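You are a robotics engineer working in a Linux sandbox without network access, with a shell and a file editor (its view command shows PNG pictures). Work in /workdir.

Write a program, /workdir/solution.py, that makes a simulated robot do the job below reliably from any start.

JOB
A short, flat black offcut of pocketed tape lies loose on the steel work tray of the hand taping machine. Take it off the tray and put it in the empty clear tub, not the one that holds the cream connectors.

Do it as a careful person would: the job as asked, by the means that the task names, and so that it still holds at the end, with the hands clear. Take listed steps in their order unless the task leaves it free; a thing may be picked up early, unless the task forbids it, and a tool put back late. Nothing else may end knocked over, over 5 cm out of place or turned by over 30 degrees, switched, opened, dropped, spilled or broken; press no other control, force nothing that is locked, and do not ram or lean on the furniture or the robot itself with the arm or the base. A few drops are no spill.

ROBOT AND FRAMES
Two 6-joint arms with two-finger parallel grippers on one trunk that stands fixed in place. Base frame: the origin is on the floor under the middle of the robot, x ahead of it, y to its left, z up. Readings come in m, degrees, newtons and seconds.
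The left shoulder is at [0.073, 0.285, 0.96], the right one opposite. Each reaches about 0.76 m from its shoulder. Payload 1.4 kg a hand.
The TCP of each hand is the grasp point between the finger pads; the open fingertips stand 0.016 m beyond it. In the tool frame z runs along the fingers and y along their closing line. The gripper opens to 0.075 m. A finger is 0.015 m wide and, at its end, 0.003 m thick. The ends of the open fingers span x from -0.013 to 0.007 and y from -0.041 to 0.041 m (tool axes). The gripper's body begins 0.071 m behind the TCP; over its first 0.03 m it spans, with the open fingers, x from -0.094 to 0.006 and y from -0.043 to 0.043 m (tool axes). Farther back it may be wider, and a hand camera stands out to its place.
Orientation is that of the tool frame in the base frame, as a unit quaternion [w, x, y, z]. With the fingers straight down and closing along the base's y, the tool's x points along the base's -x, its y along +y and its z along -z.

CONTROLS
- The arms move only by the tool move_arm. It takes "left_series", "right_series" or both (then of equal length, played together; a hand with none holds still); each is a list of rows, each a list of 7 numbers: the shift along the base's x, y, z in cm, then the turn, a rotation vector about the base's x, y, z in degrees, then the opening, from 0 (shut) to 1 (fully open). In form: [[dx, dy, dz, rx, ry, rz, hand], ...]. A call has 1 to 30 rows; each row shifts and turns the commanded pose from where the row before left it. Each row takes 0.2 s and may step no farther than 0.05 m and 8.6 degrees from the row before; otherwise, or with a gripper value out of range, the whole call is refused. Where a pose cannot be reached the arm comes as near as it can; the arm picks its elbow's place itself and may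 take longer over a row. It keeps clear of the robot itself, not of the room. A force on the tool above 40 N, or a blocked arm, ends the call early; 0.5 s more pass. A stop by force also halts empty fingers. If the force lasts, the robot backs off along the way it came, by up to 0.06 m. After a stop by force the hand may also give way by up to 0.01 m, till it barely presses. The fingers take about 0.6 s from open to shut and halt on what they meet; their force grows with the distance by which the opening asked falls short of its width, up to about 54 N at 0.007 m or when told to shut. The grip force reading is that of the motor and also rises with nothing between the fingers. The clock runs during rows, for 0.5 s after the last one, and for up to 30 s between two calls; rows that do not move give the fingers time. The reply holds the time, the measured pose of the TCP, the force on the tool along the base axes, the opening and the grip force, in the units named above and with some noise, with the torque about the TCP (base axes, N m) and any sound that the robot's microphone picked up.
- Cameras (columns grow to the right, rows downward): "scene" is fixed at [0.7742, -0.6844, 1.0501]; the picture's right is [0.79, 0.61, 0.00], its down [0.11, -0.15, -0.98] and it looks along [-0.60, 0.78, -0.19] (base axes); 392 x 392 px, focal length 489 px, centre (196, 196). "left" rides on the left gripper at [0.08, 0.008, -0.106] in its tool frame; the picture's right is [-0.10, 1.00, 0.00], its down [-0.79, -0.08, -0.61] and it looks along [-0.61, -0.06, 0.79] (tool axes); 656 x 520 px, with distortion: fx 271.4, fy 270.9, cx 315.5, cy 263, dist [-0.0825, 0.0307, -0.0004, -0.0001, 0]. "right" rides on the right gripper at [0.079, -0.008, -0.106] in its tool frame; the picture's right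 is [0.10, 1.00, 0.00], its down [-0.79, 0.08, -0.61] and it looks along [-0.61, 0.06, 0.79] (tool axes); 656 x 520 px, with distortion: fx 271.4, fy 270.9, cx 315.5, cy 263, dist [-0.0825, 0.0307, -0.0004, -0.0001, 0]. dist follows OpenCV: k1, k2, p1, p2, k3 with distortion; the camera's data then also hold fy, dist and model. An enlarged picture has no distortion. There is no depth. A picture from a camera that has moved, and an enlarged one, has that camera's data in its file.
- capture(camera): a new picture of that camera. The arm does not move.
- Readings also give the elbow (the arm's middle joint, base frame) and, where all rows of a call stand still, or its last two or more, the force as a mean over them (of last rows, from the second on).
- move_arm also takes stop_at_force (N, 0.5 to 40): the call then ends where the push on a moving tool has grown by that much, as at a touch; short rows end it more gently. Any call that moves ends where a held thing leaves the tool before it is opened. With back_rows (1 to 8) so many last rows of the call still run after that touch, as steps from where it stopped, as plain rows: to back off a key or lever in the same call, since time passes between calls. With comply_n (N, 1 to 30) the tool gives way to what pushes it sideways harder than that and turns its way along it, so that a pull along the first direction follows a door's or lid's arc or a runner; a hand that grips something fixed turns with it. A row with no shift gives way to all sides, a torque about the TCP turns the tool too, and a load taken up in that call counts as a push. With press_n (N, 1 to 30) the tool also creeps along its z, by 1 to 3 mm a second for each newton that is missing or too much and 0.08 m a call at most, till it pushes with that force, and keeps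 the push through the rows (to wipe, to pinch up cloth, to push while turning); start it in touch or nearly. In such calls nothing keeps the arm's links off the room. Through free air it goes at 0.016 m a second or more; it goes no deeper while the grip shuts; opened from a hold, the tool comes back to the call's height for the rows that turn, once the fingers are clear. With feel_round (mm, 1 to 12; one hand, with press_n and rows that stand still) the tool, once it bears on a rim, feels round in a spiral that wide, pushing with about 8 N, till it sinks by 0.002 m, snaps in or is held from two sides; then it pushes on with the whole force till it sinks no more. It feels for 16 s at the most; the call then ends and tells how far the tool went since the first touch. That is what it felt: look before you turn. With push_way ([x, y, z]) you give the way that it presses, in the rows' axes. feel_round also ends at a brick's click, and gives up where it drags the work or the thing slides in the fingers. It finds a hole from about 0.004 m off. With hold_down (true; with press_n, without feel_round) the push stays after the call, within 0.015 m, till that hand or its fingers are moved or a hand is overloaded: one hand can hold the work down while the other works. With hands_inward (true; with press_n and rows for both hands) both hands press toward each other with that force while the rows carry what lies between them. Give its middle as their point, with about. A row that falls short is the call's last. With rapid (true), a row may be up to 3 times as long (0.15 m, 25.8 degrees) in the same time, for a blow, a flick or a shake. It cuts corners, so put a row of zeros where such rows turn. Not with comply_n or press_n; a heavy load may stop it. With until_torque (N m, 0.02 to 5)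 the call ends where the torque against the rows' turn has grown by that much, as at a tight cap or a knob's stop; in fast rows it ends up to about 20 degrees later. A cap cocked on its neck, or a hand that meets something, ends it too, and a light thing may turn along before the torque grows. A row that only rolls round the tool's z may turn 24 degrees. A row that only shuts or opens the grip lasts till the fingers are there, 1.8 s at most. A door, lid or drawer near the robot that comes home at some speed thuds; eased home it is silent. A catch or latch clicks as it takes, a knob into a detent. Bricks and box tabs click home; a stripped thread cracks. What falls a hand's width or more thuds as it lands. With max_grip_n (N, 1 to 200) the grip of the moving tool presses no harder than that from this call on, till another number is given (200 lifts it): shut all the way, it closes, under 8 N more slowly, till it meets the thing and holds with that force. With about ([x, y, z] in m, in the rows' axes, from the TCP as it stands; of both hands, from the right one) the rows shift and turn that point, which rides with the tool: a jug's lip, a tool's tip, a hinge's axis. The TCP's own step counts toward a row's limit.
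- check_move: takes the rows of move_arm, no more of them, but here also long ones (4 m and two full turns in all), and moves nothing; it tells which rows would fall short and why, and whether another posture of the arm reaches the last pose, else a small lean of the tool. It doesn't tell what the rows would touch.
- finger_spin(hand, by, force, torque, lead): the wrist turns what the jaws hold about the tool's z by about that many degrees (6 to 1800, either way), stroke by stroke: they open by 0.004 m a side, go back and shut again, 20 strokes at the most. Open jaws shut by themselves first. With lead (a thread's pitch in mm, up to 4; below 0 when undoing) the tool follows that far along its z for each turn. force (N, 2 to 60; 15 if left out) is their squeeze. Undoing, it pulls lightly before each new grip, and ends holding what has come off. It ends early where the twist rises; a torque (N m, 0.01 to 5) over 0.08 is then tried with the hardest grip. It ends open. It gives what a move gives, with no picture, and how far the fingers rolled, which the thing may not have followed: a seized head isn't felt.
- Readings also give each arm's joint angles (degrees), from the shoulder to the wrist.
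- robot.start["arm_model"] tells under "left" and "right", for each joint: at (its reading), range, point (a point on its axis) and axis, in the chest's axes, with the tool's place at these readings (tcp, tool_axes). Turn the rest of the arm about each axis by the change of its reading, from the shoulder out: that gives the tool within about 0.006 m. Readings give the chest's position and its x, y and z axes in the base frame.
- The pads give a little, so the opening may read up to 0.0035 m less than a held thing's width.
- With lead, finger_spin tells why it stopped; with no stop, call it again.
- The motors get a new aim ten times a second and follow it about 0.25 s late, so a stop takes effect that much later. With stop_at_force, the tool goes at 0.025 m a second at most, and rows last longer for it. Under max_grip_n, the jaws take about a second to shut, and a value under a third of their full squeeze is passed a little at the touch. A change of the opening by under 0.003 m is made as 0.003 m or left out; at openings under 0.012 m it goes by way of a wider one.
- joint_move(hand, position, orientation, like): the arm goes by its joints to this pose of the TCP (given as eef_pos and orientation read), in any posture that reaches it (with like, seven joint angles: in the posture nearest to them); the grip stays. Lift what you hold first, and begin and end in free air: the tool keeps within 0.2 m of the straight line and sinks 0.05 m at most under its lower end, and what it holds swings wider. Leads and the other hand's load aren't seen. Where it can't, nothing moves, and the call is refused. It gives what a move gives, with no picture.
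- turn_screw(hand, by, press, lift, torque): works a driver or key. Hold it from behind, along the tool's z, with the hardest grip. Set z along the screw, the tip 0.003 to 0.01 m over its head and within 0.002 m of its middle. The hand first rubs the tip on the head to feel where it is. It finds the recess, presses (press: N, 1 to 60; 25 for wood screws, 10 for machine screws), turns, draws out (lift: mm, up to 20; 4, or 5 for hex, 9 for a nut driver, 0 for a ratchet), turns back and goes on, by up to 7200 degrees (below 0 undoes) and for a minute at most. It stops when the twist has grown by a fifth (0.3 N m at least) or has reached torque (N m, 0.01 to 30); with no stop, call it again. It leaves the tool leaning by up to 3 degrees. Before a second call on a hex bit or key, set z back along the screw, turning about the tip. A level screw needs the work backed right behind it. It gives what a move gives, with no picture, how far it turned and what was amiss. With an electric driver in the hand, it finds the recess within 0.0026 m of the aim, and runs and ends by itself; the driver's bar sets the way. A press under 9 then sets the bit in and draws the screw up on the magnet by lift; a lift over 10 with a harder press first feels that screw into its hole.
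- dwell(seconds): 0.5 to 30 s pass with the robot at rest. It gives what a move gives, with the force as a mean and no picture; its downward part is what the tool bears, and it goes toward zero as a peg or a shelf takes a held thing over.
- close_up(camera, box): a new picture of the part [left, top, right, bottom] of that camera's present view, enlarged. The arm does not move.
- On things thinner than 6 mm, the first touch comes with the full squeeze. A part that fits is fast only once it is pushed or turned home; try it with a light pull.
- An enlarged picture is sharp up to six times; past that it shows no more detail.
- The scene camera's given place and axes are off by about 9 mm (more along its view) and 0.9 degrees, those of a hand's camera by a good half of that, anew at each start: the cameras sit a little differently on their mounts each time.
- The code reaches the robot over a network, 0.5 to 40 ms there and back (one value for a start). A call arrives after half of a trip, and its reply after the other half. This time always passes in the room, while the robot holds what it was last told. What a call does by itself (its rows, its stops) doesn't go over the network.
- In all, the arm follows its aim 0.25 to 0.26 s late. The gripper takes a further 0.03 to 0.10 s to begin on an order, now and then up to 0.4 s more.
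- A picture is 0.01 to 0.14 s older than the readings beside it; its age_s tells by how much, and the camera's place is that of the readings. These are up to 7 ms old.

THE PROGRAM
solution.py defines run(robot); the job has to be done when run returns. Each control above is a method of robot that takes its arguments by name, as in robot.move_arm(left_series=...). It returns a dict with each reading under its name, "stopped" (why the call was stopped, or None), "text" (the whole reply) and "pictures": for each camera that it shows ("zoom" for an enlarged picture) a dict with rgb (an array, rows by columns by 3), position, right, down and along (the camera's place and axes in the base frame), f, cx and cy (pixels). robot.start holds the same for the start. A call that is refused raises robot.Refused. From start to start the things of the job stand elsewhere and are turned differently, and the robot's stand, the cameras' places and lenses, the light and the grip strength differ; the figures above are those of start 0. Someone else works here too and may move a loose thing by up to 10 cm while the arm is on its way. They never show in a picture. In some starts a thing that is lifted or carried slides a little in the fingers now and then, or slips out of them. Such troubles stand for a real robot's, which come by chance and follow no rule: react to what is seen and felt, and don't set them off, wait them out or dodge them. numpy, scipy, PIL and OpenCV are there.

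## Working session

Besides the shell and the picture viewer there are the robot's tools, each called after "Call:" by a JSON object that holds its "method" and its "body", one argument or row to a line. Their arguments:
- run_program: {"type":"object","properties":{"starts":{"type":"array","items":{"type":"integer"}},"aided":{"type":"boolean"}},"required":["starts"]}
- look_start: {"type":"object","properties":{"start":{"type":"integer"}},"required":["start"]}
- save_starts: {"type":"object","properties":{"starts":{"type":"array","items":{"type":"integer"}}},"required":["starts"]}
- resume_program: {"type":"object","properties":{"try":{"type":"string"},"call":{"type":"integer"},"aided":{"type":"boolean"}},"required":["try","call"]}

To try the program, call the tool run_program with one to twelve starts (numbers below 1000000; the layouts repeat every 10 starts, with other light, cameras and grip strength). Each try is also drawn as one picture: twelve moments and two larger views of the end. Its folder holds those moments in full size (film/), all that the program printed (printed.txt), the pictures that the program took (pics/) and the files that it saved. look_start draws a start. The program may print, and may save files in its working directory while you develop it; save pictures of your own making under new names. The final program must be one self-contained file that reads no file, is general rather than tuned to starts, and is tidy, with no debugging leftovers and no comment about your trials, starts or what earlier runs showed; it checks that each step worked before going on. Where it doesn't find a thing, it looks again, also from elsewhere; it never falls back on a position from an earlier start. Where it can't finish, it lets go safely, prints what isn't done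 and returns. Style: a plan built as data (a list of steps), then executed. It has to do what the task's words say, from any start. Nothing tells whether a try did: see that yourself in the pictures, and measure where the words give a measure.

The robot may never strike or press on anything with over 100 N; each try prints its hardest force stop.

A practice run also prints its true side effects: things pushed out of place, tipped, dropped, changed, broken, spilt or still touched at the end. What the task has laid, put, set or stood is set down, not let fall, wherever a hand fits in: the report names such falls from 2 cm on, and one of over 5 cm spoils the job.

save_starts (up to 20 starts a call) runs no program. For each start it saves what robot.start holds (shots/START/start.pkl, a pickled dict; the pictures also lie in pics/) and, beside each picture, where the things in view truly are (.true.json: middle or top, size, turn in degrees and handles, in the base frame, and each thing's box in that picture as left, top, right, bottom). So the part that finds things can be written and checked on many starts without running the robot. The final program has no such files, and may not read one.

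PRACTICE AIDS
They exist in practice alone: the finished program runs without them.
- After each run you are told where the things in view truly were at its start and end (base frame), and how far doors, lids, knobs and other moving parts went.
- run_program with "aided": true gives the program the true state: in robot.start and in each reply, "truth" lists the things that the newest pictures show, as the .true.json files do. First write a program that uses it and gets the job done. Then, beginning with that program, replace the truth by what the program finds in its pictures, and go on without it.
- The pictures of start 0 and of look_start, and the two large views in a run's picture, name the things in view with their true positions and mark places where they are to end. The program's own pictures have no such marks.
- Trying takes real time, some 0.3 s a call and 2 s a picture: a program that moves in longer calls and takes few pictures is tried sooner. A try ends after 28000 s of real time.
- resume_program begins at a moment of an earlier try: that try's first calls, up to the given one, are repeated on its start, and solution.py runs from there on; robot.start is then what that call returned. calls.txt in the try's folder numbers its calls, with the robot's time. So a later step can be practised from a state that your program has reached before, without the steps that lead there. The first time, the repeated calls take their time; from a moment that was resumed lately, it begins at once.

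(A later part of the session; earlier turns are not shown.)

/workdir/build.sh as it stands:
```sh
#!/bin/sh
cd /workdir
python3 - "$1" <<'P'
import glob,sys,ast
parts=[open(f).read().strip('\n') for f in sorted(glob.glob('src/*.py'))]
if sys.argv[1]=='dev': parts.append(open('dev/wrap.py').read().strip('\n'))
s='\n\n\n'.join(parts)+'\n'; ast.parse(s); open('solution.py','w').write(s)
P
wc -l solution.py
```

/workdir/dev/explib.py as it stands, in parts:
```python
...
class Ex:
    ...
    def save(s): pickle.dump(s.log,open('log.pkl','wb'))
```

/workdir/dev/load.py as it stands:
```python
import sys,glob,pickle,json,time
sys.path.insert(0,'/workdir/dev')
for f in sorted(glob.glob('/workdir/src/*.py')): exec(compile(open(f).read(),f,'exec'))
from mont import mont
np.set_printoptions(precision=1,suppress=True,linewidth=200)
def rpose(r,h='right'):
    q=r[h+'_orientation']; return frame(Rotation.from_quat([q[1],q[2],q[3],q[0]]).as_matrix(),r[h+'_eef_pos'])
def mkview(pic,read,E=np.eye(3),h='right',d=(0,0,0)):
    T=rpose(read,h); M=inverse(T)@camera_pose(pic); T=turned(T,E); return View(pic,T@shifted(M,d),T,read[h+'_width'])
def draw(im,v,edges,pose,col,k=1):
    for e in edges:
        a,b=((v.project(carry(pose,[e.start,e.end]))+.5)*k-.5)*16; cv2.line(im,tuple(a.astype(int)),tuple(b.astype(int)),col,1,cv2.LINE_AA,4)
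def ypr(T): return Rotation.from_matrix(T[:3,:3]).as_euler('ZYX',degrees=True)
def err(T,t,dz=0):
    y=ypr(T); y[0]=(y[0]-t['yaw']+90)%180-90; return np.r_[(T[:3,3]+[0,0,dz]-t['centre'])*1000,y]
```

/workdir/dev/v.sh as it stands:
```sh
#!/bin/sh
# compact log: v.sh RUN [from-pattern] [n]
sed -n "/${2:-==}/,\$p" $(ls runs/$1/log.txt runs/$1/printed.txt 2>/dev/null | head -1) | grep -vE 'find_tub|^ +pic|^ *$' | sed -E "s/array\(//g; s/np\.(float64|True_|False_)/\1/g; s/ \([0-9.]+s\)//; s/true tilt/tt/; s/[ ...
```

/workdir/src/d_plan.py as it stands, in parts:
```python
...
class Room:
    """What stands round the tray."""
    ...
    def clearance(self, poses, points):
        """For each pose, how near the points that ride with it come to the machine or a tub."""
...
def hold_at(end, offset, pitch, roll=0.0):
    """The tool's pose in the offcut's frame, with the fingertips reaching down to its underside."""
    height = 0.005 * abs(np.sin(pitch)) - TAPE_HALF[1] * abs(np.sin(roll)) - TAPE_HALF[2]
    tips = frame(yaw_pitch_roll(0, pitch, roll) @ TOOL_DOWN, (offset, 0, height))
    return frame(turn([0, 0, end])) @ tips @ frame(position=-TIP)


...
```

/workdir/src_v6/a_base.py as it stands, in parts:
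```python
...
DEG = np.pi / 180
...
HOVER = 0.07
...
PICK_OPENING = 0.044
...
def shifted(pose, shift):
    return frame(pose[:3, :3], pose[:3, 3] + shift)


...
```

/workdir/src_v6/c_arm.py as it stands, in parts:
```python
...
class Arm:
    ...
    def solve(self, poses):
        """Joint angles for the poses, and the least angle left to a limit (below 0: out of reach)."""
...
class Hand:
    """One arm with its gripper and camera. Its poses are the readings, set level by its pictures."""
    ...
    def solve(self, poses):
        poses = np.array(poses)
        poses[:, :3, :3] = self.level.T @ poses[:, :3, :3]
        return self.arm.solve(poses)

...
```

Call:
{"method": "run_program", "body": {
  "starts": [52,58,42,55],
  "aided": true
}}

```text
start 52: the program ran to its end; ended at 122 s after 64 calls; force stops 0; side effects: none; picture: runs/025_start52/film.png
truly, at the start (base frame, m): tape sample middle [0.445, -0.024, 0.739], turned -64.0 degrees; near hand taper reject tub middle [0.58, 0.024, 0.766], turned 101.0 degrees; bent-pin connector middle [0.468, 0.189, 0.747], turned -83.0 degrees; near hand taper feed button middle [0.248, -0.04, 0.718], slid to -0.0 (shut 0.0, open 0.004); bent-pin connector middle [0.468, 0.227, 0.747], turned -84.0 degrees; connector middle [0.463, 0.268, 0.747], turned -84.0 degrees; bent-pin connector middle [0.519, 0.192, 0.747], turned -95.0 degrees; connector feed tub middle [0.49, 0.249, 0.758], turned -86.0 degrees; bent-pin connector middle [0.516, 0.231, 0.747], turned -91.0 degrees; connector middle [0.461, 0.307, 0.747], turned -77.0 degrees; connector middle [0.512, 0.272, 0.747], turned -86.0 degrees; connector middle [0.511, 0.31, 0.747], turned -77.0 degrees
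truly, at the end (base frame, m): tape sample middle [0.579, 0.026, 0.762], turned 131.0 degrees; near hand taper reject tub middle [0.577, 0.027, 0.766], turned 101.0 degrees; bent-pin connector middle [0.468, 0.189, 0.747], turned -83.0 degrees; near hand taper feed button middle [0.248, -0.04, 0.718], slid to -0.0 (shut 0.0, open 0.004); bent-pin connector middle [0.519, 0.192, 0.747], turned -95.0 degrees; bent-pin connector middle [0.468, 0.227, 0.747], turned -84.0 degrees; bent-pin connector middle [0.516, 0.231, 0.747], turned -91.0 degrees; connector middle [0.463, 0.268, 0.747], turned -84.0 degrees; connector middle [0.461, 0.307, 0.747], turned -77.0 degrees; connector feed tub middle [0.49, 0.249, 0.758], turned -86.0 degrees; connector middle [0.512, 0.272, 0.747], turned -86.0 degrees; connector middle [0.511, 0.31, 0.747], turned -77.0 degrees
truly, parts that move: near hand taper feed button slides from 0 (shut) to 4 (open) mm: -0 at the start, -0 to -0 on the way, -0 at the end
SETBACKS ['the offcut is not seen wholly in the tub'] True

start 58: the program ran to its end; ended at 234 s after 98 calls; force stops 0; side effects: none; picture: runs/025_start58/film.png
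truly, at the start (base frame, m): tape sample middle [0.462, -0.065, 0.739], turned -77.0 degrees; near hand taper reject tub middle [0.575, 0.023, 0.766], turned -93.0 degrees; near hand taper feed button middle [0.248, -0.04, 0.718], slid to -0.0 (shut 0.0, open 0.004); bent-pin connector middle [0.468, 0.188, 0.747], turned -83.0 degrees; bent-pin connector middle [0.468, 0.226, 0.747], turned -84.0 degrees; connector middle [0.463, 0.267, 0.747], turned -84.0 degrees; connector feed tub middle [0.49, 0.248, 0.758], turned -86.0 degrees; bent-pin connector middle [0.519, 0.191, 0.747], turned -95.0 degrees; bent-pin connector middle [0.516, 0.23, 0.747], turned -91.0 degrees; connector middle [0.461, 0.306, 0.747], turned -77.0 degrees; connector middle [0.512, 0.271, 0.747], turned -86.0 degrees; connector middle [0.511, 0.309, 0.747], turned -77.0 degrees
truly, at the end (base frame, m): tape sample middle [0.564, 0.036, 0.773], turned 111.0 degrees; near hand taper reject tub middle [0.574, 0.024, 0.766], turned -93.0 degrees; near hand taper feed button middle [0.248, -0.04, 0.718], slid to -0.0 (shut 0.0, open 0.004); bent-pin connector middle [0.468, 0.188, 0.747], turned -83.0 degrees; bent-pin connector middle [0.519, 0.191, 0.747], turned -95.0 degrees; bent-pin connector middle [0.468, 0.226, 0.747], turned -84.0 degrees; bent-pin connector middle [0.516, 0.23, 0.747], turned -91.0 degrees; connector middle [0.463, 0.267, 0.747], turned -84.0 degrees; connector middle [0.461, 0.306, 0.747], turned -77.0 degrees; connector feed tub middle [0.49, 0.248, 0.758], turned -86.0 degrees; connector middle [0.512, 0.271, 0.747], turned -86.0 degrees; connector middle [0.511, 0.309, 0.747], turned -77.0 degrees
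truly, parts that move: near hand taper feed button slides from 0 (shut) to 4 (open) mm: -0 at the start, -0 to -0 on the way, -0 at the end
SETBACKS ['the offcut is not seen wholly in the tub', 'no hold on the offcut leaves the hand enough room', 'no hold on the offcut leaves the hand enough room', 'no hold on the offcut leaves the hand enough room', 'no hold on the offcut leaves the hand enough room', 'no hold on the offcut leaves the hand enough room', 'no hold on the offcut leaves the hand enough room', 'no hold on the offcut leaves the hand enough room', 'no hold on the offcut leaves the hand enough room', 'no hold on the offcut leaves the hand enough room', 'no hold on the offcut leaves the hand enough room', 'no hold on the offcut leaves the hand enough room', 'no hold on the offcut leaves the hand enough room', 'no hold on the offcut leaves the hand enough room'] False

start 42: the program ran to its end; ended at 112 s after 64 calls; force stops 0; side effects: none; picture: runs/025_start42/film.png
truly, at the start (base frame, m): tape sample middle [0.445, -0.024, 0.739], turned -64.0 degrees; near hand taper reject tub middle [0.58, 0.024, 0.766], turned 101.0 degrees; near hand taper feed button middle [0.248, -0.04, 0.718], slid to -0.0 (shut 0.0, open 0.004); bent-pin connector middle [0.468, 0.189, 0.747], turned -83.0 degrees; bent-pin connector middle [0.468, 0.227, 0.747], turned -84.0 degrees; connector middle [0.463, 0.268, 0.747], turned -84.0 degrees; connector feed tub middle [0.49, 0.249, 0.758], turned -86.0 degrees; bent-pin connector middle [0.519, 0.192, 0.747], turned -95.0 degrees; connector middle [0.461, 0.307, 0.747], turned -77.0 degrees; bent-pin connector middle [0.516, 0.231, 0.747], turned -91.0 degrees; connector middle [0.512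, 0.272, 0.747], turned -86.0 degrees; connector middle [0.511, 0.31, 0.747], turned -77.0 degrees
truly, at the end (base frame, m): tape sample middle [0.571, 0.024, 0.762], turned -45.0 degrees; near hand taper reject tub middle [0.57, 0.025, 0.766], turned 105.0 degrees; near hand taper feed button middle [0.248, -0.04, 0.718], slid to -0.0 (shut 0.0, open 0.004); bent-pin connector middle [0.468, 0.189, 0.747], turned -83.0 degrees; bent-pin connector middle [0.519, 0.192, 0.747], turned -95.0 degrees; bent-pin connector middle [0.468, 0.227, 0.747], turned -84.0 degrees; bent-pin connector middle [0.516, 0.231, 0.747], turned -91.0 degrees; connector middle [0.463, 0.268, 0.747], turned -84.0 degrees; connector middle [0.461, 0.307, 0.747], turned -77.0 degrees; connector feed tub middle [0.49, 0.249, 0.758], turned -86.0 degrees; connector middle [0.512, 0.272, 0.747], turned -86.0 degrees; connector middle [0.511, 0.31, 0.747], turned -77.0 degrees
truly, parts that move: near hand taper feed button slides from 0 (shut) to 4 (open) mm: -0 at the start, -0 to -0 on the way, -0 at the end
SETBACKS ['the offcut is not seen wholly in the tub'] True

start 55: the program ran to its end; ended at 179 s after 91 calls; force stops 0; side effects: none; picture: runs/025_start55/film.png
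truly, at the start (base frame, m): tape sample middle [0.464, -0.087, 0.739], turned -105.0 degrees; near hand taper reject tub middle [0.579, -0.079, 0.766], turned -101.0 degrees; near hand taper feed button middle [0.248, -0.04, 0.718], slid to -0.0 (shut 0.0, open 0.004); bent-pin connector middle [0.468, 0.114, 0.747], turned -83.0 degrees; bent-pin connector middle [0.468, 0.152, 0.747], turned -84.0 degrees; connector middle [0.463, 0.193, 0.747], turned -84.0 degrees; connector feed tub middle [0.49, 0.174, 0.758], turned -86.0 degrees; connector middle [0.461, 0.232, 0.747], turned -77.0 degrees; bent-pin connector middle [0.519, 0.117, 0.747], turned -95.0 degrees; bent-pin connector middle [0.516, 0.156, 0.747], turned -91.0 degrees; connector middle [0.512, 0.197, 0.747], turned -86.0 degrees; connector middle [0.511, 0.235, 0.747], turned -77.0 degrees
truly, at the end (base frame, m): tape sample middle [0.566, -0.027, 0.762], turned -73.0 degrees; near hand taper reject tub middle [0.567, -0.029, 0.766], turned -102.0 degrees; bent-pin connector middle [0.468, 0.114, 0.747], turned -83.0 degrees; bent-pin connector middle [0.519, 0.117, 0.747], turned -95.0 degrees; bent-pin connector middle [0.468, 0.152, 0.747], turned -84.0 degrees; bent-pin connector middle [0.516, 0.156, 0.747], turned -91.0 degrees; connector feed tub middle [0.49, 0.174, 0.758], turned -86.0 degrees; near hand taper feed button middle [0.248, -0.04, 0.718], slid to -0.0 (shut 0.0, open 0.004); connector middle [0.463, 0.193, 0.747], turned -84.0 degrees; connector middle [0.512, 0.197, 0.747], turned -86.0 degrees; connector middle [0.461, 0.232, 0.747], turned -77.0 degrees; connector middle [0.511, 0.235, 0.747], turned -77.0 degrees
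truly, parts that move: near hand taper feed button slides from 0 (shut) to 4 (open) mm: -0 at the start, -0 to -0 on the way, -0 at the end
SETBACKS ['the tub has moved', 'no hold on the offcut leaves the hand enough room', 'the offcut is not seen wholly in the tub'] True
```

```bash
cd /workdir && cat > dev/t62.py <<'P'
exec(open('/workdir/dev/lib2.py').read())
class R: pass
L=pickle.load(open('/workdir/runs/025_start58/log.pkl','rb'))
k=[n for n,l in enumerate(L) if l['tag'].startswith('check')][0]; i=k+4
r=R(); r.start=pickle.load(open('/workdir/shots/8/start.pkl','rb'))
hand=Hand(r,'right'); room=Room(L[i]['button']); room.tub=L[i]['tub']; tape=L[i]['tape']
print(tape[:3,3]*1000,ypr(tape),room.tub[:3,3]*1000)
skin=hand.skin(PICK_OPENING); out=[]
for end,off,p,ro in itertools.product((0,np.pi),(.03,.02,.01,0,-.01,-.02,-.03,-.04),(-30,-21,-15,-8,0,6,11,16,21,26),range(-32,33,8)):
    g=tape@hold_at(end,off,p*DEG,ro*DEG); ps=[g,shifted(g,(0,0,HOVER))]
    s=hand.solve(ps)[1]/DEG
    if s[0]>0: 
        c=room.clearance(ps,skin).min()*1000
        out.append((min(s.min()/10,c/14),min(s[0]/10,c/14),round(end),off,p,ro,s,round(c,1)))
for key in (0,1):
    out.sort(key=lambda o:-o[key])
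    for o in out[:8]: print(o[2:])
    print()
P
python3 dev/t62.py; dev/v.sh 025_start58 '== choose a hold' 3;  grep choose_placing runs/025_start58/log.txt | head -2 | cut -c1-200
```

```text
[564.6  33.5 775.8] [113.1 -21.1   0. ] [579.   22.  732.8]
(0, -0.01, 21, -24, array([12.1,  8.7]), np.float64(1.1))
(0, -0.01, 26, -24, array([11.6,  7.9]), np.float64(0.7))
(0, -0.03, 21, -24, array([12.6,  9.6]), np.float64(0.6))
(0, 0.02, 11, -24, array([12.1,  8.8]), np.float64(0.6))
(3, 0.03, 11, 32, array([21.5, 20. ]), np.float64(0.5))
(0, 0.01, 26, -24, array([10.6,  6.2]), np.float64(0.5))
(0, -0.03, -8, -32, array([16.8, 16.8]), np.float64(0.5))
(0, 0.01, 26, -32, array([18.9, 16.6]), np.float64(0.5))

(3, 0, 26, 16, array([  2.1, -57.3]), np.float64(2.7))
(3, 0, 21, 16, array([  1.5, -57.3]), np.float64(3.5))
(3, 0.01, 26, 16, array([  1.4, -57.3]), np.float64(3.1))
(3, -0.01, 21, 16, array([  1.8, -57.3]), np.float64(1.9))
(3, -0.01, 26, 16, array([  2.6, -57.3]), np.float64(1.6))
(3, 0.01, 21, 16, array([  1.1, -57.3]), np.float64(4.2))
(0, -0.01, 21, -24, array([12.1,  8.7]), np.float64(1.1))
(3, 0, 16, 16, array([  0.7, -57.3]), np.float64(3.1))

== choose a hold
 best_hold ([-5.3, 0. , 13.9], [180., 21., 180.])
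== approach the offcut
     choose_placing (array([-1, -1]), 24, 'yaw', 126, 'hold', array([ 4.3,  0.9, 17.4]), array([  0.2,  20.3, 180. ]), 'CLEAR', array([18.4,  9.4])) (0.1s)
```

```bash
cd /workdir && ./build.sh && awk 'length>118{print FILENAME": "FNR}' solution.py; grep -nE 'truth|pickle|open\(|EARLY|HEM|_trace' solution.py; diff solution_v6_10of10.py solution.py | grep -c '^[<>]'; tail -4 solution.py
```

```text
1337 solution.py
29
            with contextlib.suppress(Setback, robot.Refused):
                recovery(job)
    print("Done: the offcut lies in the empty tub." if job.done else
          "Not done: the offcut is not seen to lie in the empty tub.")
```

Call:
{"method": "run_program", "body": {
  "starts": [20130,21241,22352,23463,24574,25685,26796,27807,28918,29029]
}}

```text
start 20130: the program ran to its end; ended at 68 s after 34 calls; force stops 0; side effects: none; picture: runs/026_start20130/film.png
truly, at the start (base frame, m): tape sample middle [0.38, -0.175, 0.739], turned -73.0 degrees; near hand taper reject tub middle [0.492, -0.16, 0.766], turned 96.0 degrees; bent-pin connector middle [0.418, 0.045, 0.747], turned -83.0 degrees; near hand taper feed button middle [0.198, -0.09, 0.718], slid to -0.0 (shut 0.0, open 0.004); bent-pin connector middle [0.418, 0.083, 0.747], turned -84.0 degrees; connector middle [0.413, 0.124, 0.747], turned -84.0 degrees; connector feed tub middle [0.44, 0.105, 0.758], turned -86.0 degrees; bent-pin connector middle [0.469, 0.048, 0.747], turned -95.0 degrees; bent-pin connector middle [0.466, 0.087, 0.747], turned -91.0 degrees; connector middle [0.411, 0.163, 0.747], turned -77.0 degrees; connector middle [0.462, 0.128, 0.747], turned -86.0 degrees; connector middle [0.461, 0.166,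 0.747], turned -77.0 degrees
truly, at the end (base frame, m): tape sample middle [0.487, -0.16, 0.762], turned 126.0 degrees; near hand taper reject tub middle [0.485, -0.159, 0.766], turned 97.0 degrees; bent-pin connector middle [0.418, 0.045, 0.747], turned -83.0 degrees; bent-pin connector middle [0.469, 0.048, 0.747], turned -95.0 degrees; bent-pin connector middle [0.418, 0.083, 0.747], turned -84.0 degrees; bent-pin connector middle [0.466, 0.087, 0.747], turned -91.0 degrees; connector feed tub middle [0.44, 0.105, 0.758], turned -86.0 degrees; connector middle [0.413, 0.124, 0.747], turned -84.0 degrees; near hand taper feed button middle [0.198, -0.09, 0.718], slid to -0.0 (shut 0.0, open 0.004); connector middle [0.462, 0.128, 0.747], turned -86.0 degrees; connector middle [0.411, 0.163, 0.747], turned -77.0 degrees; connector middle [0.461, 0.166, 0.747], turned -77.0 degrees
truly, parts that move: near hand taper feed button slides from 0 (shut) to 4 (open) mm: -0 at the start, -0 to -0 on the way, -0 at the end; near hand taper power switch turns from -25 (shut) to 25 (open) degrees: 25 at the start, 25 to 25 on the way, 25 at the end; near hand taper heat dial turns from 0 (shut) to 210 (open) degrees: 140 at the start, 140 to 140 on the way, 140 at the end
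Done: the offcut lies in the empty tub.

start 21241: the program ran to its end; ended at 96 s after 46 calls; force stops 0; side effects: none; picture: runs/026_start21241/film.png
truly, at the start (base frame, m): tape sample middle [0.427, -0.08, 0.739], turned 103.0 degrees; near hand taper reject tub middle [0.573, -0.095, 0.766], turned -98.0 degrees; near hand taper feed button middle [0.248, -0.04, 0.718], slid to -0.0 (shut 0.0, open 0.004); bent-pin connector middle [0.468, 0.12, 0.747], turned -83.0 degrees; bent-pin connector middle [0.468, 0.158, 0.747], turned -84.0 degrees; connector middle [0.463, 0.199, 0.747], turned -84.0 degrees; connector feed tub middle [0.49, 0.18, 0.758], turned -86.0 degrees; connector middle [0.461, 0.238, 0.747], turned -77.0 degrees; bent-pin connector middle [0.519, 0.123, 0.747], turned -95.0 degrees; bent-pin connector middle [0.516, 0.162, 0.747], turned -91.0 degrees; connector middle [0.512, 0.203, 0.747], turned -86.0 degrees; connector middle [0.511, 0.241, 0.747], turned -77.0 degrees
truly, at the end (base frame, m): tape sample middle [0.571, -0.097, 0.762], turned -128.0 degrees; near hand taper reject tub middle [0.57, -0.098, 0.766], turned -99.0 degrees; bent-pin connector middle [0.468, 0.12, 0.747], turned -83.0 degrees; bent-pin connector middle [0.519, 0.123, 0.747], turned -95.0 degrees; bent-pin connector middle [0.468, 0.158, 0.747], turned -84.0 degrees; bent-pin connector middle [0.516, 0.162, 0.747], turned -91.0 degrees; connector feed tub middle [0.49, 0.18, 0.758], turned -86.0 degrees; near hand taper feed button middle [0.248, -0.04, 0.718], slid to -0.0 (shut 0.0, open 0.004); connector middle [0.463, 0.199, 0.747], turned -84.0 degrees; connector middle [0.512, 0.203, 0.747], turned -86.0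 degrees; connector middle [0.461, 0.238, 0.747], turned -77.0 degrees; connector middle [0.511, 0.241, 0.747], turned -77.0 degrees
truly, parts that move: near hand taper feed button slides from 0 (shut) to 4 (open) mm: -0 at the start, -0 to -0 on the way, -0 at the end
Setback in 'line up over the offcut': the offcut has moved
Done: the offcut lies in the empty tub.

start 22352: the program ran to its end; ended at 65 s after 37 calls; force stops 0; side effects: none; picture: runs/026_start22352/film.png
truly, at the start (base frame, m): tape sample middle [0.445, -0.024, 0.739], turned -64.0 degrees; near hand taper reject tub middle [0.58, 0.024, 0.766], turned 101.0 degrees; bent-pin connector middle [0.468, 0.189, 0.747], turned -83.0 degrees; bent-pin connector middle [0.468, 0.227, 0.747], turned -84.0 degrees; near hand taper feed button middle [0.248, -0.04, 0.718], slid to -0.0 (shut 0.0, open 0.004); connector middle [0.463, 0.268, 0.747], turned -84.0 degrees; connector feed tub middle [0.49, 0.249, 0.758], turned -86.0 degrees; bent-pin connector middle [0.519, 0.192, 0.747], turned -95.0 degrees; bent-pin connector middle [0.516, 0.231, 0.747], turned -91.0 degrees; connector middle [0.461, 0.307, 0.747], turned -77.0 degrees; connector middle [0.512, 0.272, 0.747], turned -86.0 degrees; connector middle [0.511, 0.31, 0.747], turned -77.0 degrees
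truly, at the end (base frame, m): tape sample middle [0.578, 0.029, 0.762], turned -50.0 degrees; near hand taper reject tub middle [0.576, 0.03, 0.766], turned 100.0 degrees; near hand taper feed button middle [0.248, -0.04, 0.718], slid to -0.0 (shut 0.0, open 0.004); bent-pin connector middle [0.468, 0.189, 0.747], turned -83.0 degrees; bent-pin connector middle [0.519, 0.192, 0.747], turned -95.0 degrees; bent-pin connector middle [0.468, 0.227, 0.747], turned -84.0 degrees; bent-pin connector middle [0.516, 0.231, 0.747], turned -91.0 degrees; connector middle [0.463, 0.268, 0.747], turned -84.0 degrees; connector feed tub middle [0.49, 0.249, 0.758], turned -86.0 degrees; connector middle [0.461, 0.307, 0.747], turned -77.0 degrees; connector middle [0.512, 0.272, 0.747], turned -86.0 degrees; connector middle [0.511, 0.31, 0.747], turned -77.0 degrees
truly, parts that move: near hand taper feed button slides from 0 (shut) to 4 (open) mm: -0 at the start, -0 to -0 on the way, -0 at the end
Done: the offcut lies in the empty tub.

start 23463: the program ran to its end; ended at 66 s after 36 calls; force stops 0; side effects: none; picture: runs/026_start23463/film.png
truly, at the start (base frame, m): tape sample middle [0.432, -0.013, 0.739], turned 59.0 degrees; near hand taper reject tub middle [0.575, -0.046, 0.766], turned -93.0 degrees; near hand taper feed button middle [0.248, -0.04, 0.718], slid to -0.0 (shut 0.0, open 0.004); bent-pin connector middle [0.468, 0.119, 0.747], turned -83.0 degrees; bent-pin connector middle [0.468, 0.157, 0.747], turned -84.0 degrees; connector middle [0.463, 0.198, 0.747], turned -84.0 degrees; connector feed tub middle [0.49, 0.179, 0.758], turned -86.0 degrees; connector middle [0.461, 0.237, 0.747], turned -77.0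 degrees; bent-pin connector middle [0.519, 0.122, 0.747], turned -95.0 degrees; bent-pin connector middle [0.516, 0.161, 0.747], turned -91.0 degrees; connector middle [0.512, 0.202, 0.747], turned -86.0 degrees; connector middle [0.511, 0.24, 0.747], turned -77.0 degrees
truly, at the end (base frame, m): tape sample middle [0.574, -0.049, 0.762], turned 57.0 degrees; near hand taper reject tub middle [0.572, -0.05, 0.766], turned -93.0 degrees; bent-pin connector middle [0.468, 0.119, 0.747], turned -83.0 degrees; bent-pin connector middle [0.519, 0.122, 0.747], turned -95.0 degrees; bent-pin connector middle [0.468, 0.157, 0.747], turned -84.0 degrees; bent-pin connector middle [0.516, 0.161, 0.747], turned -91.0 degrees; connector feed tub middle [0.49, 0.179, 0.758], turned -86.0 degrees; near hand taper feed button middle [0.248, -0.04, 0.718], slid to -0.0 (shut 0.0, open 0.004); connector middle [0.463, 0.198, 0.747], turned -84.0 degrees; connector middle [0.512, 0.202, 0.747], turned -86.0 degrees; connector middle [0.461, 0.237, 0.747], turned -77.0 degrees; connector middle [0.511, 0.24, 0.747], turned -77.0 degrees
truly, parts that move: near hand taper feed button slides from 0 (shut) to 4 (open) mm: -0 at the start, -0 to -0 on the way, -0 at the end
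Done: the offcut lies in the empty tub.

start 24574: the program ran to its end; ended at 65 s after 36 calls; force stops 0; side effects: none; picture: runs/026_start24574/film.png
truly, at the start (base frame, m): tape sample middle [0.45, -0.093, 0.739], turned -90.0 degrees; near hand taper reject tub middle [0.567, -0.099, 0.766], turned 104.0 degrees; near hand taper feed button middle [0.248, -0.09, 0.718], slid to -0.0 (shut 0.0, open 0.004); bent-pin connector middle [0.468, 0.057, 0.747], turned -83.0 degrees; bent-pin connector middle [0.468, 0.095, 0.747], turned -84.0 degrees; connector middle [0.463, 0.136, 0.747], turned -84.0 degrees; connector feed tub middle [0.49, 0.117, 0.758], turned -86.0 degrees; connector middle [0.461, 0.175, 0.747], turned -77.0 degrees; bent-pin connector middle [0.519, 0.06, 0.747], turned -95.0 degrees; bent-pin connector middle [0.516, 0.099, 0.747], turned -91.0 degrees; connector middle [0.512, 0.14, 0.747], turned -86.0 degrees; connector middle [0.511, 0.178, 0.747], turned -77.0 degrees
truly, at the end (base frame, m): tape sample middle [0.566, -0.098, 0.762], turned -46.0 degrees; near hand taper reject tub middle [0.565, -0.097, 0.766], turned 104.0 degrees; bent-pin connector middle [0.468, 0.057, 0.747], turned -83.0 degrees; bent-pin connector middle [0.519, 0.06, 0.747], turned -95.0 degrees; bent-pin connector middle [0.468, 0.095, 0.747], turned -84.0 degrees; bent-pin connector middle [0.516, 0.099, 0.747], turned -91.0 degrees; connector feed tub middle [0.49, 0.117, 0.758], turned -86.0 degrees; connector middle [0.463, 0.136, 0.747], turned -84.0 degrees; near hand taper feed button middle [0.248, -0.09, 0.718], slid to -0.0 (shut 0.0, open 0.004); connector middle [0.512, 0.14, 0.747], turned -86.0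 degrees; connector middle [0.461, 0.175, 0.747], turned -77.0 degrees; connector middle [0.511, 0.178, 0.747], turned -77.0 degrees; near hand taper sealing head middle [0.33, 0.58, 0.774], slid to -0.0 (shut 0.0, open 0.011)
truly, parts that move: near hand taper feed button slides from 0 (shut) to 4 (open) mm: -0 at the start, -0 to -0 on the way, -0 at the end; near hand taper sealing head slides from 0 (shut) to 11 (open) mm: -0 at the start, -0 to -0 on the way, -0 at the end
Done: the offcut lies in the empty tub.

start 25685: the program ran to its end; ended at 65 s after 37 calls; force stops 0; side effects: none; picture: runs/026_start25685/film.png
truly, at the start (base frame, m): tape sample middle [0.464, -0.087, 0.739], turned -105.0 degrees; near hand taper reject tub middle [0.579, -0.079, 0.766], turned -101.0 degrees; near hand taper feed button middle [0.248, -0.04, 0.718], slid to -0.0 (shut 0.0, open 0.004); bent-pin connector middle [0.468, 0.114, 0.747], turned -83.0 degrees; bent-pin connector middle [0.468, 0.152, 0.747], turned -84.0 degrees; connector middle [0.463, 0.193, 0.747], turned -84.0 degrees; connector feed tub middle [0.49, 0.174, 0.758], turned -86.0 degrees; connector middle [0.461, 0.232, 0.747], turned -77.0 degrees; bent-pin connector middle [0.519, 0.117, 0.747], turned -95.0 degrees; bent-pin connector middle [0.516, 0.156, 0.747], turned -91.0 degrees; connector middle [0.512, 0.197, 0.747], turned -86.0 degrees; connector middle [0.511, 0.235, 0.747], turned -77.0 degrees
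truly, at the end (base frame, m): tape sample middle [0.578, -0.081, 0.762], turned -131.0 degrees; near hand taper reject tub middle [0.576, -0.082, 0.766], turned -101.0 degrees; bent-pin connector middle [0.468, 0.114, 0.747], turned -83.0 degrees; bent-pin connector middle [0.519, 0.117, 0.747], turned -95.0 degrees; bent-pin connector middle [0.468, 0.152, 0.747], turned -84.0 degrees; bent-pin connector middle [0.516, 0.156, 0.747], turned -91.0 degrees; connector feed tub middle [0.49, 0.174, 0.758], turned -86.0 degrees; near hand taper feed button middle [0.248, -0.04, 0.718], slid to -0.0 (shut 0.0, open 0.004); connector middle [0.463, 0.193, 0.747], turned -84.0 degrees; connector middle [0.512, 0.197, 0.747], turned -86.0 degrees; connector middle [0.461, 0.232, 0.747], turned -77.0 degrees; connector middle [0.511, 0.235, 0.747], turned -77.0 degrees
truly, parts that move: near hand taper feed button slides from 0 (shut) to 4 (open) mm: -0 at the start, -0 to -0 on the way, -0 at the end
Done: the offcut lies in the empty tub.

start 26796: the program ran to its end; ended at 67 s after 34 calls; force stops 0; side effects: none; picture: runs/026_start26796/film.png
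truly, at the start (base frame, m): tape sample middle [0.429, -0.084, 0.739], turned -63.0 degrees; near hand taper reject tub middle [0.556, -0.096, 0.766], turned -80.0 degrees; near hand taper feed button middle [0.248, -0.09, 0.718], slid to -0.0 (shut 0.0, open 0.004); bent-pin connector middle [0.468, 0.062, 0.747], turned -83.0 degrees; bent-pin connector middle [0.468, 0.1, 0.747], turned -84.0 degrees; connector middle [0.463, 0.141, 0.747], turned -84.0 degrees; connector middle [0.461, 0.18, 0.747], turned -77.0 degrees; connector feed tub middle [0.49, 0.122, 0.758], turned -86.0 degrees; bent-pin connector middle [0.519, 0.065, 0.747], turned -95.0 degrees; bent-pin connector middle [0.516, 0.104, 0.747], turned -91.0 degrees; connector middle [0.512, 0.145, 0.747], turned -86.0 degrees; connector middle [0.511, 0.183, 0.747], turned -77.0 degrees
truly, at the end (base frame, m): tape sample middle [0.555, -0.098, 0.762], turned -110.0 degrees; near hand taper reject tub middle [0.554, -0.1, 0.766], turned -80.0 degrees; bent-pin connector middle [0.468, 0.062, 0.747], turned -83.0 degrees; bent-pin connector middle [0.519, 0.065, 0.747], turned -95.0 degrees; bent-pin connector middle [0.468, 0.1, 0.747], turned -84.0 degrees; bent-pin connector middle [0.516, 0.104, 0.747], turned -91.0 degrees; connector feed tub middle [0.49, 0.122, 0.758], turned -86.0 degrees; near hand taper feed button middle [0.248, -0.09, 0.718], slid to -0.0 (shut 0.0, open 0.004); connector middle [0.463, 0.141, 0.747], turned -84.0 degrees; connector middle [0.512, 0.145, 0.747], turned -86.0 degrees; connector middle [0.461, 0.18, 0.747], turned -77.0 degrees; connector middle [0.511, 0.183, 0.747], turned -77.0 degrees
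truly, parts that move: near hand taper feed button slides from 0 (shut) to 4 (open) mm: -0 at the start, -0 to -0 on the way, -0 at the end; near hand taper power switch turns from -25 (shut) to 25 (open) degrees: 25 at the start, 25 to 25 on the way, 25 at the end; near hand taper sealing head slides from 0 (shut) to 11 (open) mm: -0 at the start, -0 to -0 on the way, -0 at the end
Done: the offcut lies in the empty tub.

start 27807: the program ran to its end; ended at 86 s after 43 calls; force stops 0; side effects: none; picture: runs/026_start27807/film.png
truly, at the start (base frame, m): tape sample middle [0.381, -0.021, 0.739], turned -62.0 degrees; near hand taper reject tub middle [0.525, -0.048, 0.766], turned -93.0 degrees; bent-pin connector middle [0.418, 0.117, 0.747], turned -83.0 degrees; near hand taper feed button middle [0.198, -0.09, 0.718], slid to -0.0 (shut 0.0, open 0.004); bent-pin connector middle [0.418, 0.155, 0.747], turned -84.0 degrees; connector middle [0.413, 0.196, 0.747], turned -84.0 degrees; connector feed tub middle [0.44, 0.177, 0.758], turned -86.0 degrees; connector middle [0.411, 0.235, 0.747], turned -77.0 degrees; bent-pin connector middle [0.469, 0.12, 0.747], turned -95.0 degrees; bent-pin connector middle [0.466, 0.159, 0.747], turned -91.0 degrees; connector middle [0.462, 0.2, 0.747], turned -86.0 degrees; connector middle [0.461, 0.238, 0.747], turned -77.0 degrees
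truly, at the end (base frame, m): tape sample middle [0.523, -0.048, 0.762], turned -122.0 degrees; near hand taper reject tub middle [0.521, -0.049, 0.766], turned -93.0 degrees; bent-pin connector middle [0.418, 0.117, 0.747], turned -83.0 degrees; bent-pin connector middle [0.469, 0.12, 0.747], turned -95.0 degrees; near hand taper feed button middle [0.198, -0.09, 0.718], slid to -0.0 (shut 0.0, open 0.004); bent-pin connector middle [0.418, 0.155, 0.747], turned -84.0 degrees; connector middle [0.411, 0.235, 0.747], turned -77.0 degrees; connector middle [0.413, 0.196, 0.747], turned -84.0 degrees; bent-pin connector middle [0.466, 0.159, 0.747], turned -91.0 degrees; connector feed tub middle [0.44, 0.177, 0.758], turned -86.0 degrees; connector middle [0.461, 0.238, 0.747], turned -77.0 degrees; connector middle [0.462, 0.2, 0.747], turned -86.0 degrees; near hand taper sealing head middle [0.28, 0.58, 0.774], slid to -0.0 (shut 0.0, open 0.011); near hand taper power switch middle [0.467, 0.58, 0.915], turned to 25.0 degrees (shut -25.0, open 25.0); near hand taper heat dial middle [0.469, 0.57, 0.825], turned to 140.0 degrees (shut 0.0, open 210.0)
truly, parts that move: near hand taper feed button slides from 0 (shut) to 4 (open) mm: -0 at the start, -0 to -0 on the way, -0 at the end; near hand taper power switch turns from -25 (shut) to 25 (open) degrees: 25 at the start, 25 to 25 on the way, 25 at the end; near hand taper heat dial turns from 0 (shut) to 210 (open) degrees: 140 at the start, 140 to 140 on the way, 140 at the end; near hand taper sealing head slides from 0 (shut) to 11 (open) mm: -0 at the start, -0 to -0 on the way, -0 at the end
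Setback in 'line up over the offcut': the offcut has moved
Done: the offcut lies in the empty tub.

start 28918: the program ran to its end; ended at 74 s after 36 calls; force stops 0; side effects: none; picture: runs/026_start28918/film.png
truly, at the start (base frame, m): tape sample middle [0.462, -0.065, 0.739], turned -77.0 degrees; near hand taper reject tub middle [0.575, 0.023, 0.766], turned -93.0 degrees; near hand taper feed button middle [0.248, -0.04, 0.718], slid to -0.0 (shut 0.0, open 0.004); bent-pin connector middle [0.468, 0.188, 0.747], turned -83.0 degrees; bent-pin connector middle [0.468, 0.226, 0.747], turned -84.0 degrees; connector middle [0.463, 0.267, 0.747], turned -84.0 degrees; connector feed tub middle [0.49, 0.248, 0.758], turned -86.0 degrees; bent-pin connector middle [0.519, 0.191, 0.747], turned -95.0 degrees; connector middle [0.461, 0.306, 0.747], turned -77.0 degrees; bent-pin connector middle [0.516, 0.23, 0.747], turned -91.0 degrees; connector middle [0.512, 0.271, 0.747], turned -86.0 degrees; connector middle [0.511, 0.309, 0.747], turned -77.0 degrees
truly, at the end (base frame, m): tape sample middle [0.58, 0.017, 0.762], turned 118.0 degrees; near hand taper reject tub middle [0.581, 0.015, 0.766], turned -92.0 degrees; bent-pin connector middle [0.468, 0.188, 0.747], turned -83.0 degrees; near hand taper feed button middle [0.248, -0.04, 0.718], slid to -0.0 (shut 0.0, open 0.004); bent-pin connector middle [0.519, 0.191, 0.747], turned -95.0 degrees; bent-pin connector middle [0.468, 0.226, 0.747], turned -84.0 degrees; bent-pin connector middle [0.516, 0.23, 0.747], turned -91.0 degrees; connector middle [0.463, 0.267, 0.747], turned -84.0 degrees; connector feed tub middle [0.49, 0.248, 0.758], turned -86.0 degrees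; connector middle [0.461, 0.306, 0.747], turned -77.0 degrees; connector middle [0.512, 0.271, 0.747], turned -86.0 degrees; connector middle [0.511, 0.309, 0.747], turned -77.0 degrees
truly, parts that move: near hand taper feed button slides from 0 (shut) to 4 (open) mm: -0 at the start, -0 to -0 on the way, -0 at the end
Done: the offcut lies in the empty tub.

start 29029: the program ran to its end; ended at 81 s after 42 calls; force stops 0; side effects: none; picture: runs/026_start29029/film.png
truly, at the start (base frame, m): tape sample middle [0.371, -0.092, 0.739], turned -72.0 degrees; near hand taper reject tub middle [0.516, -0.057, 0.766], turned -108.0 degrees; bent-pin connector middle [0.418, 0.142, 0.747], turned -83.0 degrees; near hand taper feed button middle [0.198, -0.09, 0.718], slid to -0.0 (shut 0.0, open 0.004); bent-pin connector middle [0.418, 0.18, 0.747], turned -84.0 degrees; bent-pin connector middle [0.469, 0.145, 0.747], turned -95.0 degrees; connector middle [0.413, 0.221, 0.747], turned -84.0 degrees; connector feed tub middle [0.44, 0.202, 0.758], turned -86.0 degrees; bent-pin connector middle [0.466, 0.184, 0.747], turned -91.0 degrees; connector middle [0.411, 0.26, 0.747], turned -77.0 degrees; connector middle [0.462, 0.225, 0.747], turned -86.0 degrees; connector middle [0.461, 0.263, 0.747], turned -77.0 degrees
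truly, at the end (base frame, m): tape sample middle [0.512, -0.059, 0.762], turned 43.0 degrees; near hand taper reject tub middle [0.511, -0.06, 0.766], turned -107.0 degrees; near hand taper feed button middle [0.198, -0.09, 0.718], slid to -0.0 (shut 0.0, open 0.004); bent-pin connector middle [0.418, 0.142, 0.747], turned -83.0 degrees; connector middle [0.411, 0.26, 0.747], turned -77.0 degrees; bent-pin connector middle [0.469, 0.145, 0.747], turned -95.0 degrees; connector middle [0.413, 0.221, 0.747], turned -84.0 degrees; bent-pin connector middle [0.418, 0.18, 0.747], turned -84.0 degrees; connector feed tub middle [0.44, 0.202, 0.758], turned -86.0 degrees; bent-pin connector middle [0.466, 0.184, 0.747], turned -91.0 degrees; connector middle [0.461, 0.263, 0.747], turned -77.0 degrees; connector middle [0.462, 0.225, 0.747], turned -86.0 degrees; near hand taper power switch middle [0.467, 0.58, 0.915], turned to 25.0 degrees (shut -25.0, open 25.0); near hand taper heat dial middle [0.469, 0.57, 0.825], turned to 140.0 degrees (shut 0.0, open 210.0)
truly, parts that move: near hand taper feed button slides from 0 (shut) to 4 (open) mm: -0 at the start, -0 to -0 on the way, -0 at the end; near hand taper power switch turns from -25 (shut) to 25 (open) degrees: 25 at the start, 25 to 25 on the way, 25 at the end; near hand taper heat dial turns from 0 (shut) to 210 (open) degrees: 140 at the start, 140 to 140 on the way, 140 at the end
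Setback in 'line up over the offcut': the offcut has moved
Done: the offcut lies in the empty tub.
```

```bash
cd /workdir && python3 - <<'P'
import glob
from PIL import Image, ImageDraw
ds=sorted(glob.glob('runs/026_*'))
W,H=320,250
sheet=Image.new('RGB',(W*4,H*3))
for i,d in enumerate(ds):
    im=Image.open(sorted(glob.glob(d+'/pics/*_zoom.png'))[-1]).convert('RGB').resize((W,H),Image.LANCZOS)
    ImageDraw.Draw(im).text((4,4),d.split('start')[1],fill=(255,0,0))
    sheet.paste(im,((i%4)*W,(i//4)*H))
sheet.save('final_sheet.png')
P
cmp solution.py runs/026_start29029/solution.py && echo "solution.py is the file that was tried"
```

```text
solution.py is the file that was tried
```

View /workdir/final_sheet.png

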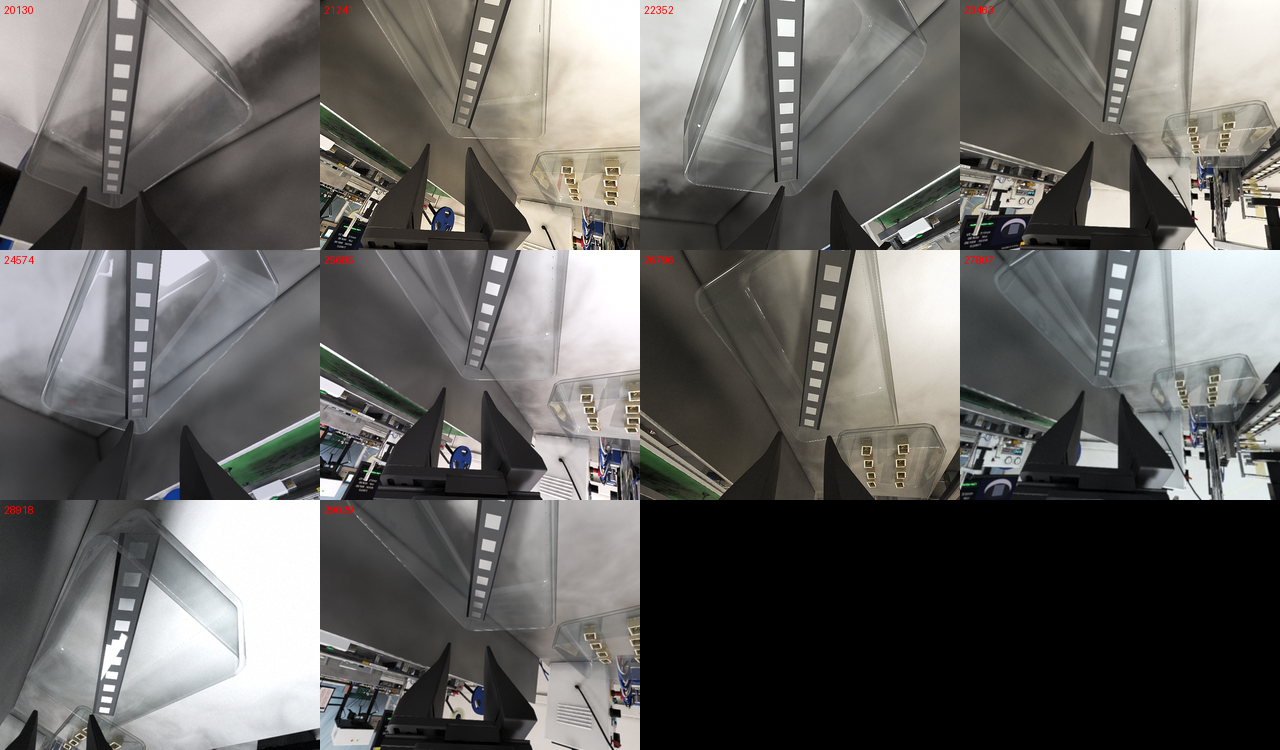

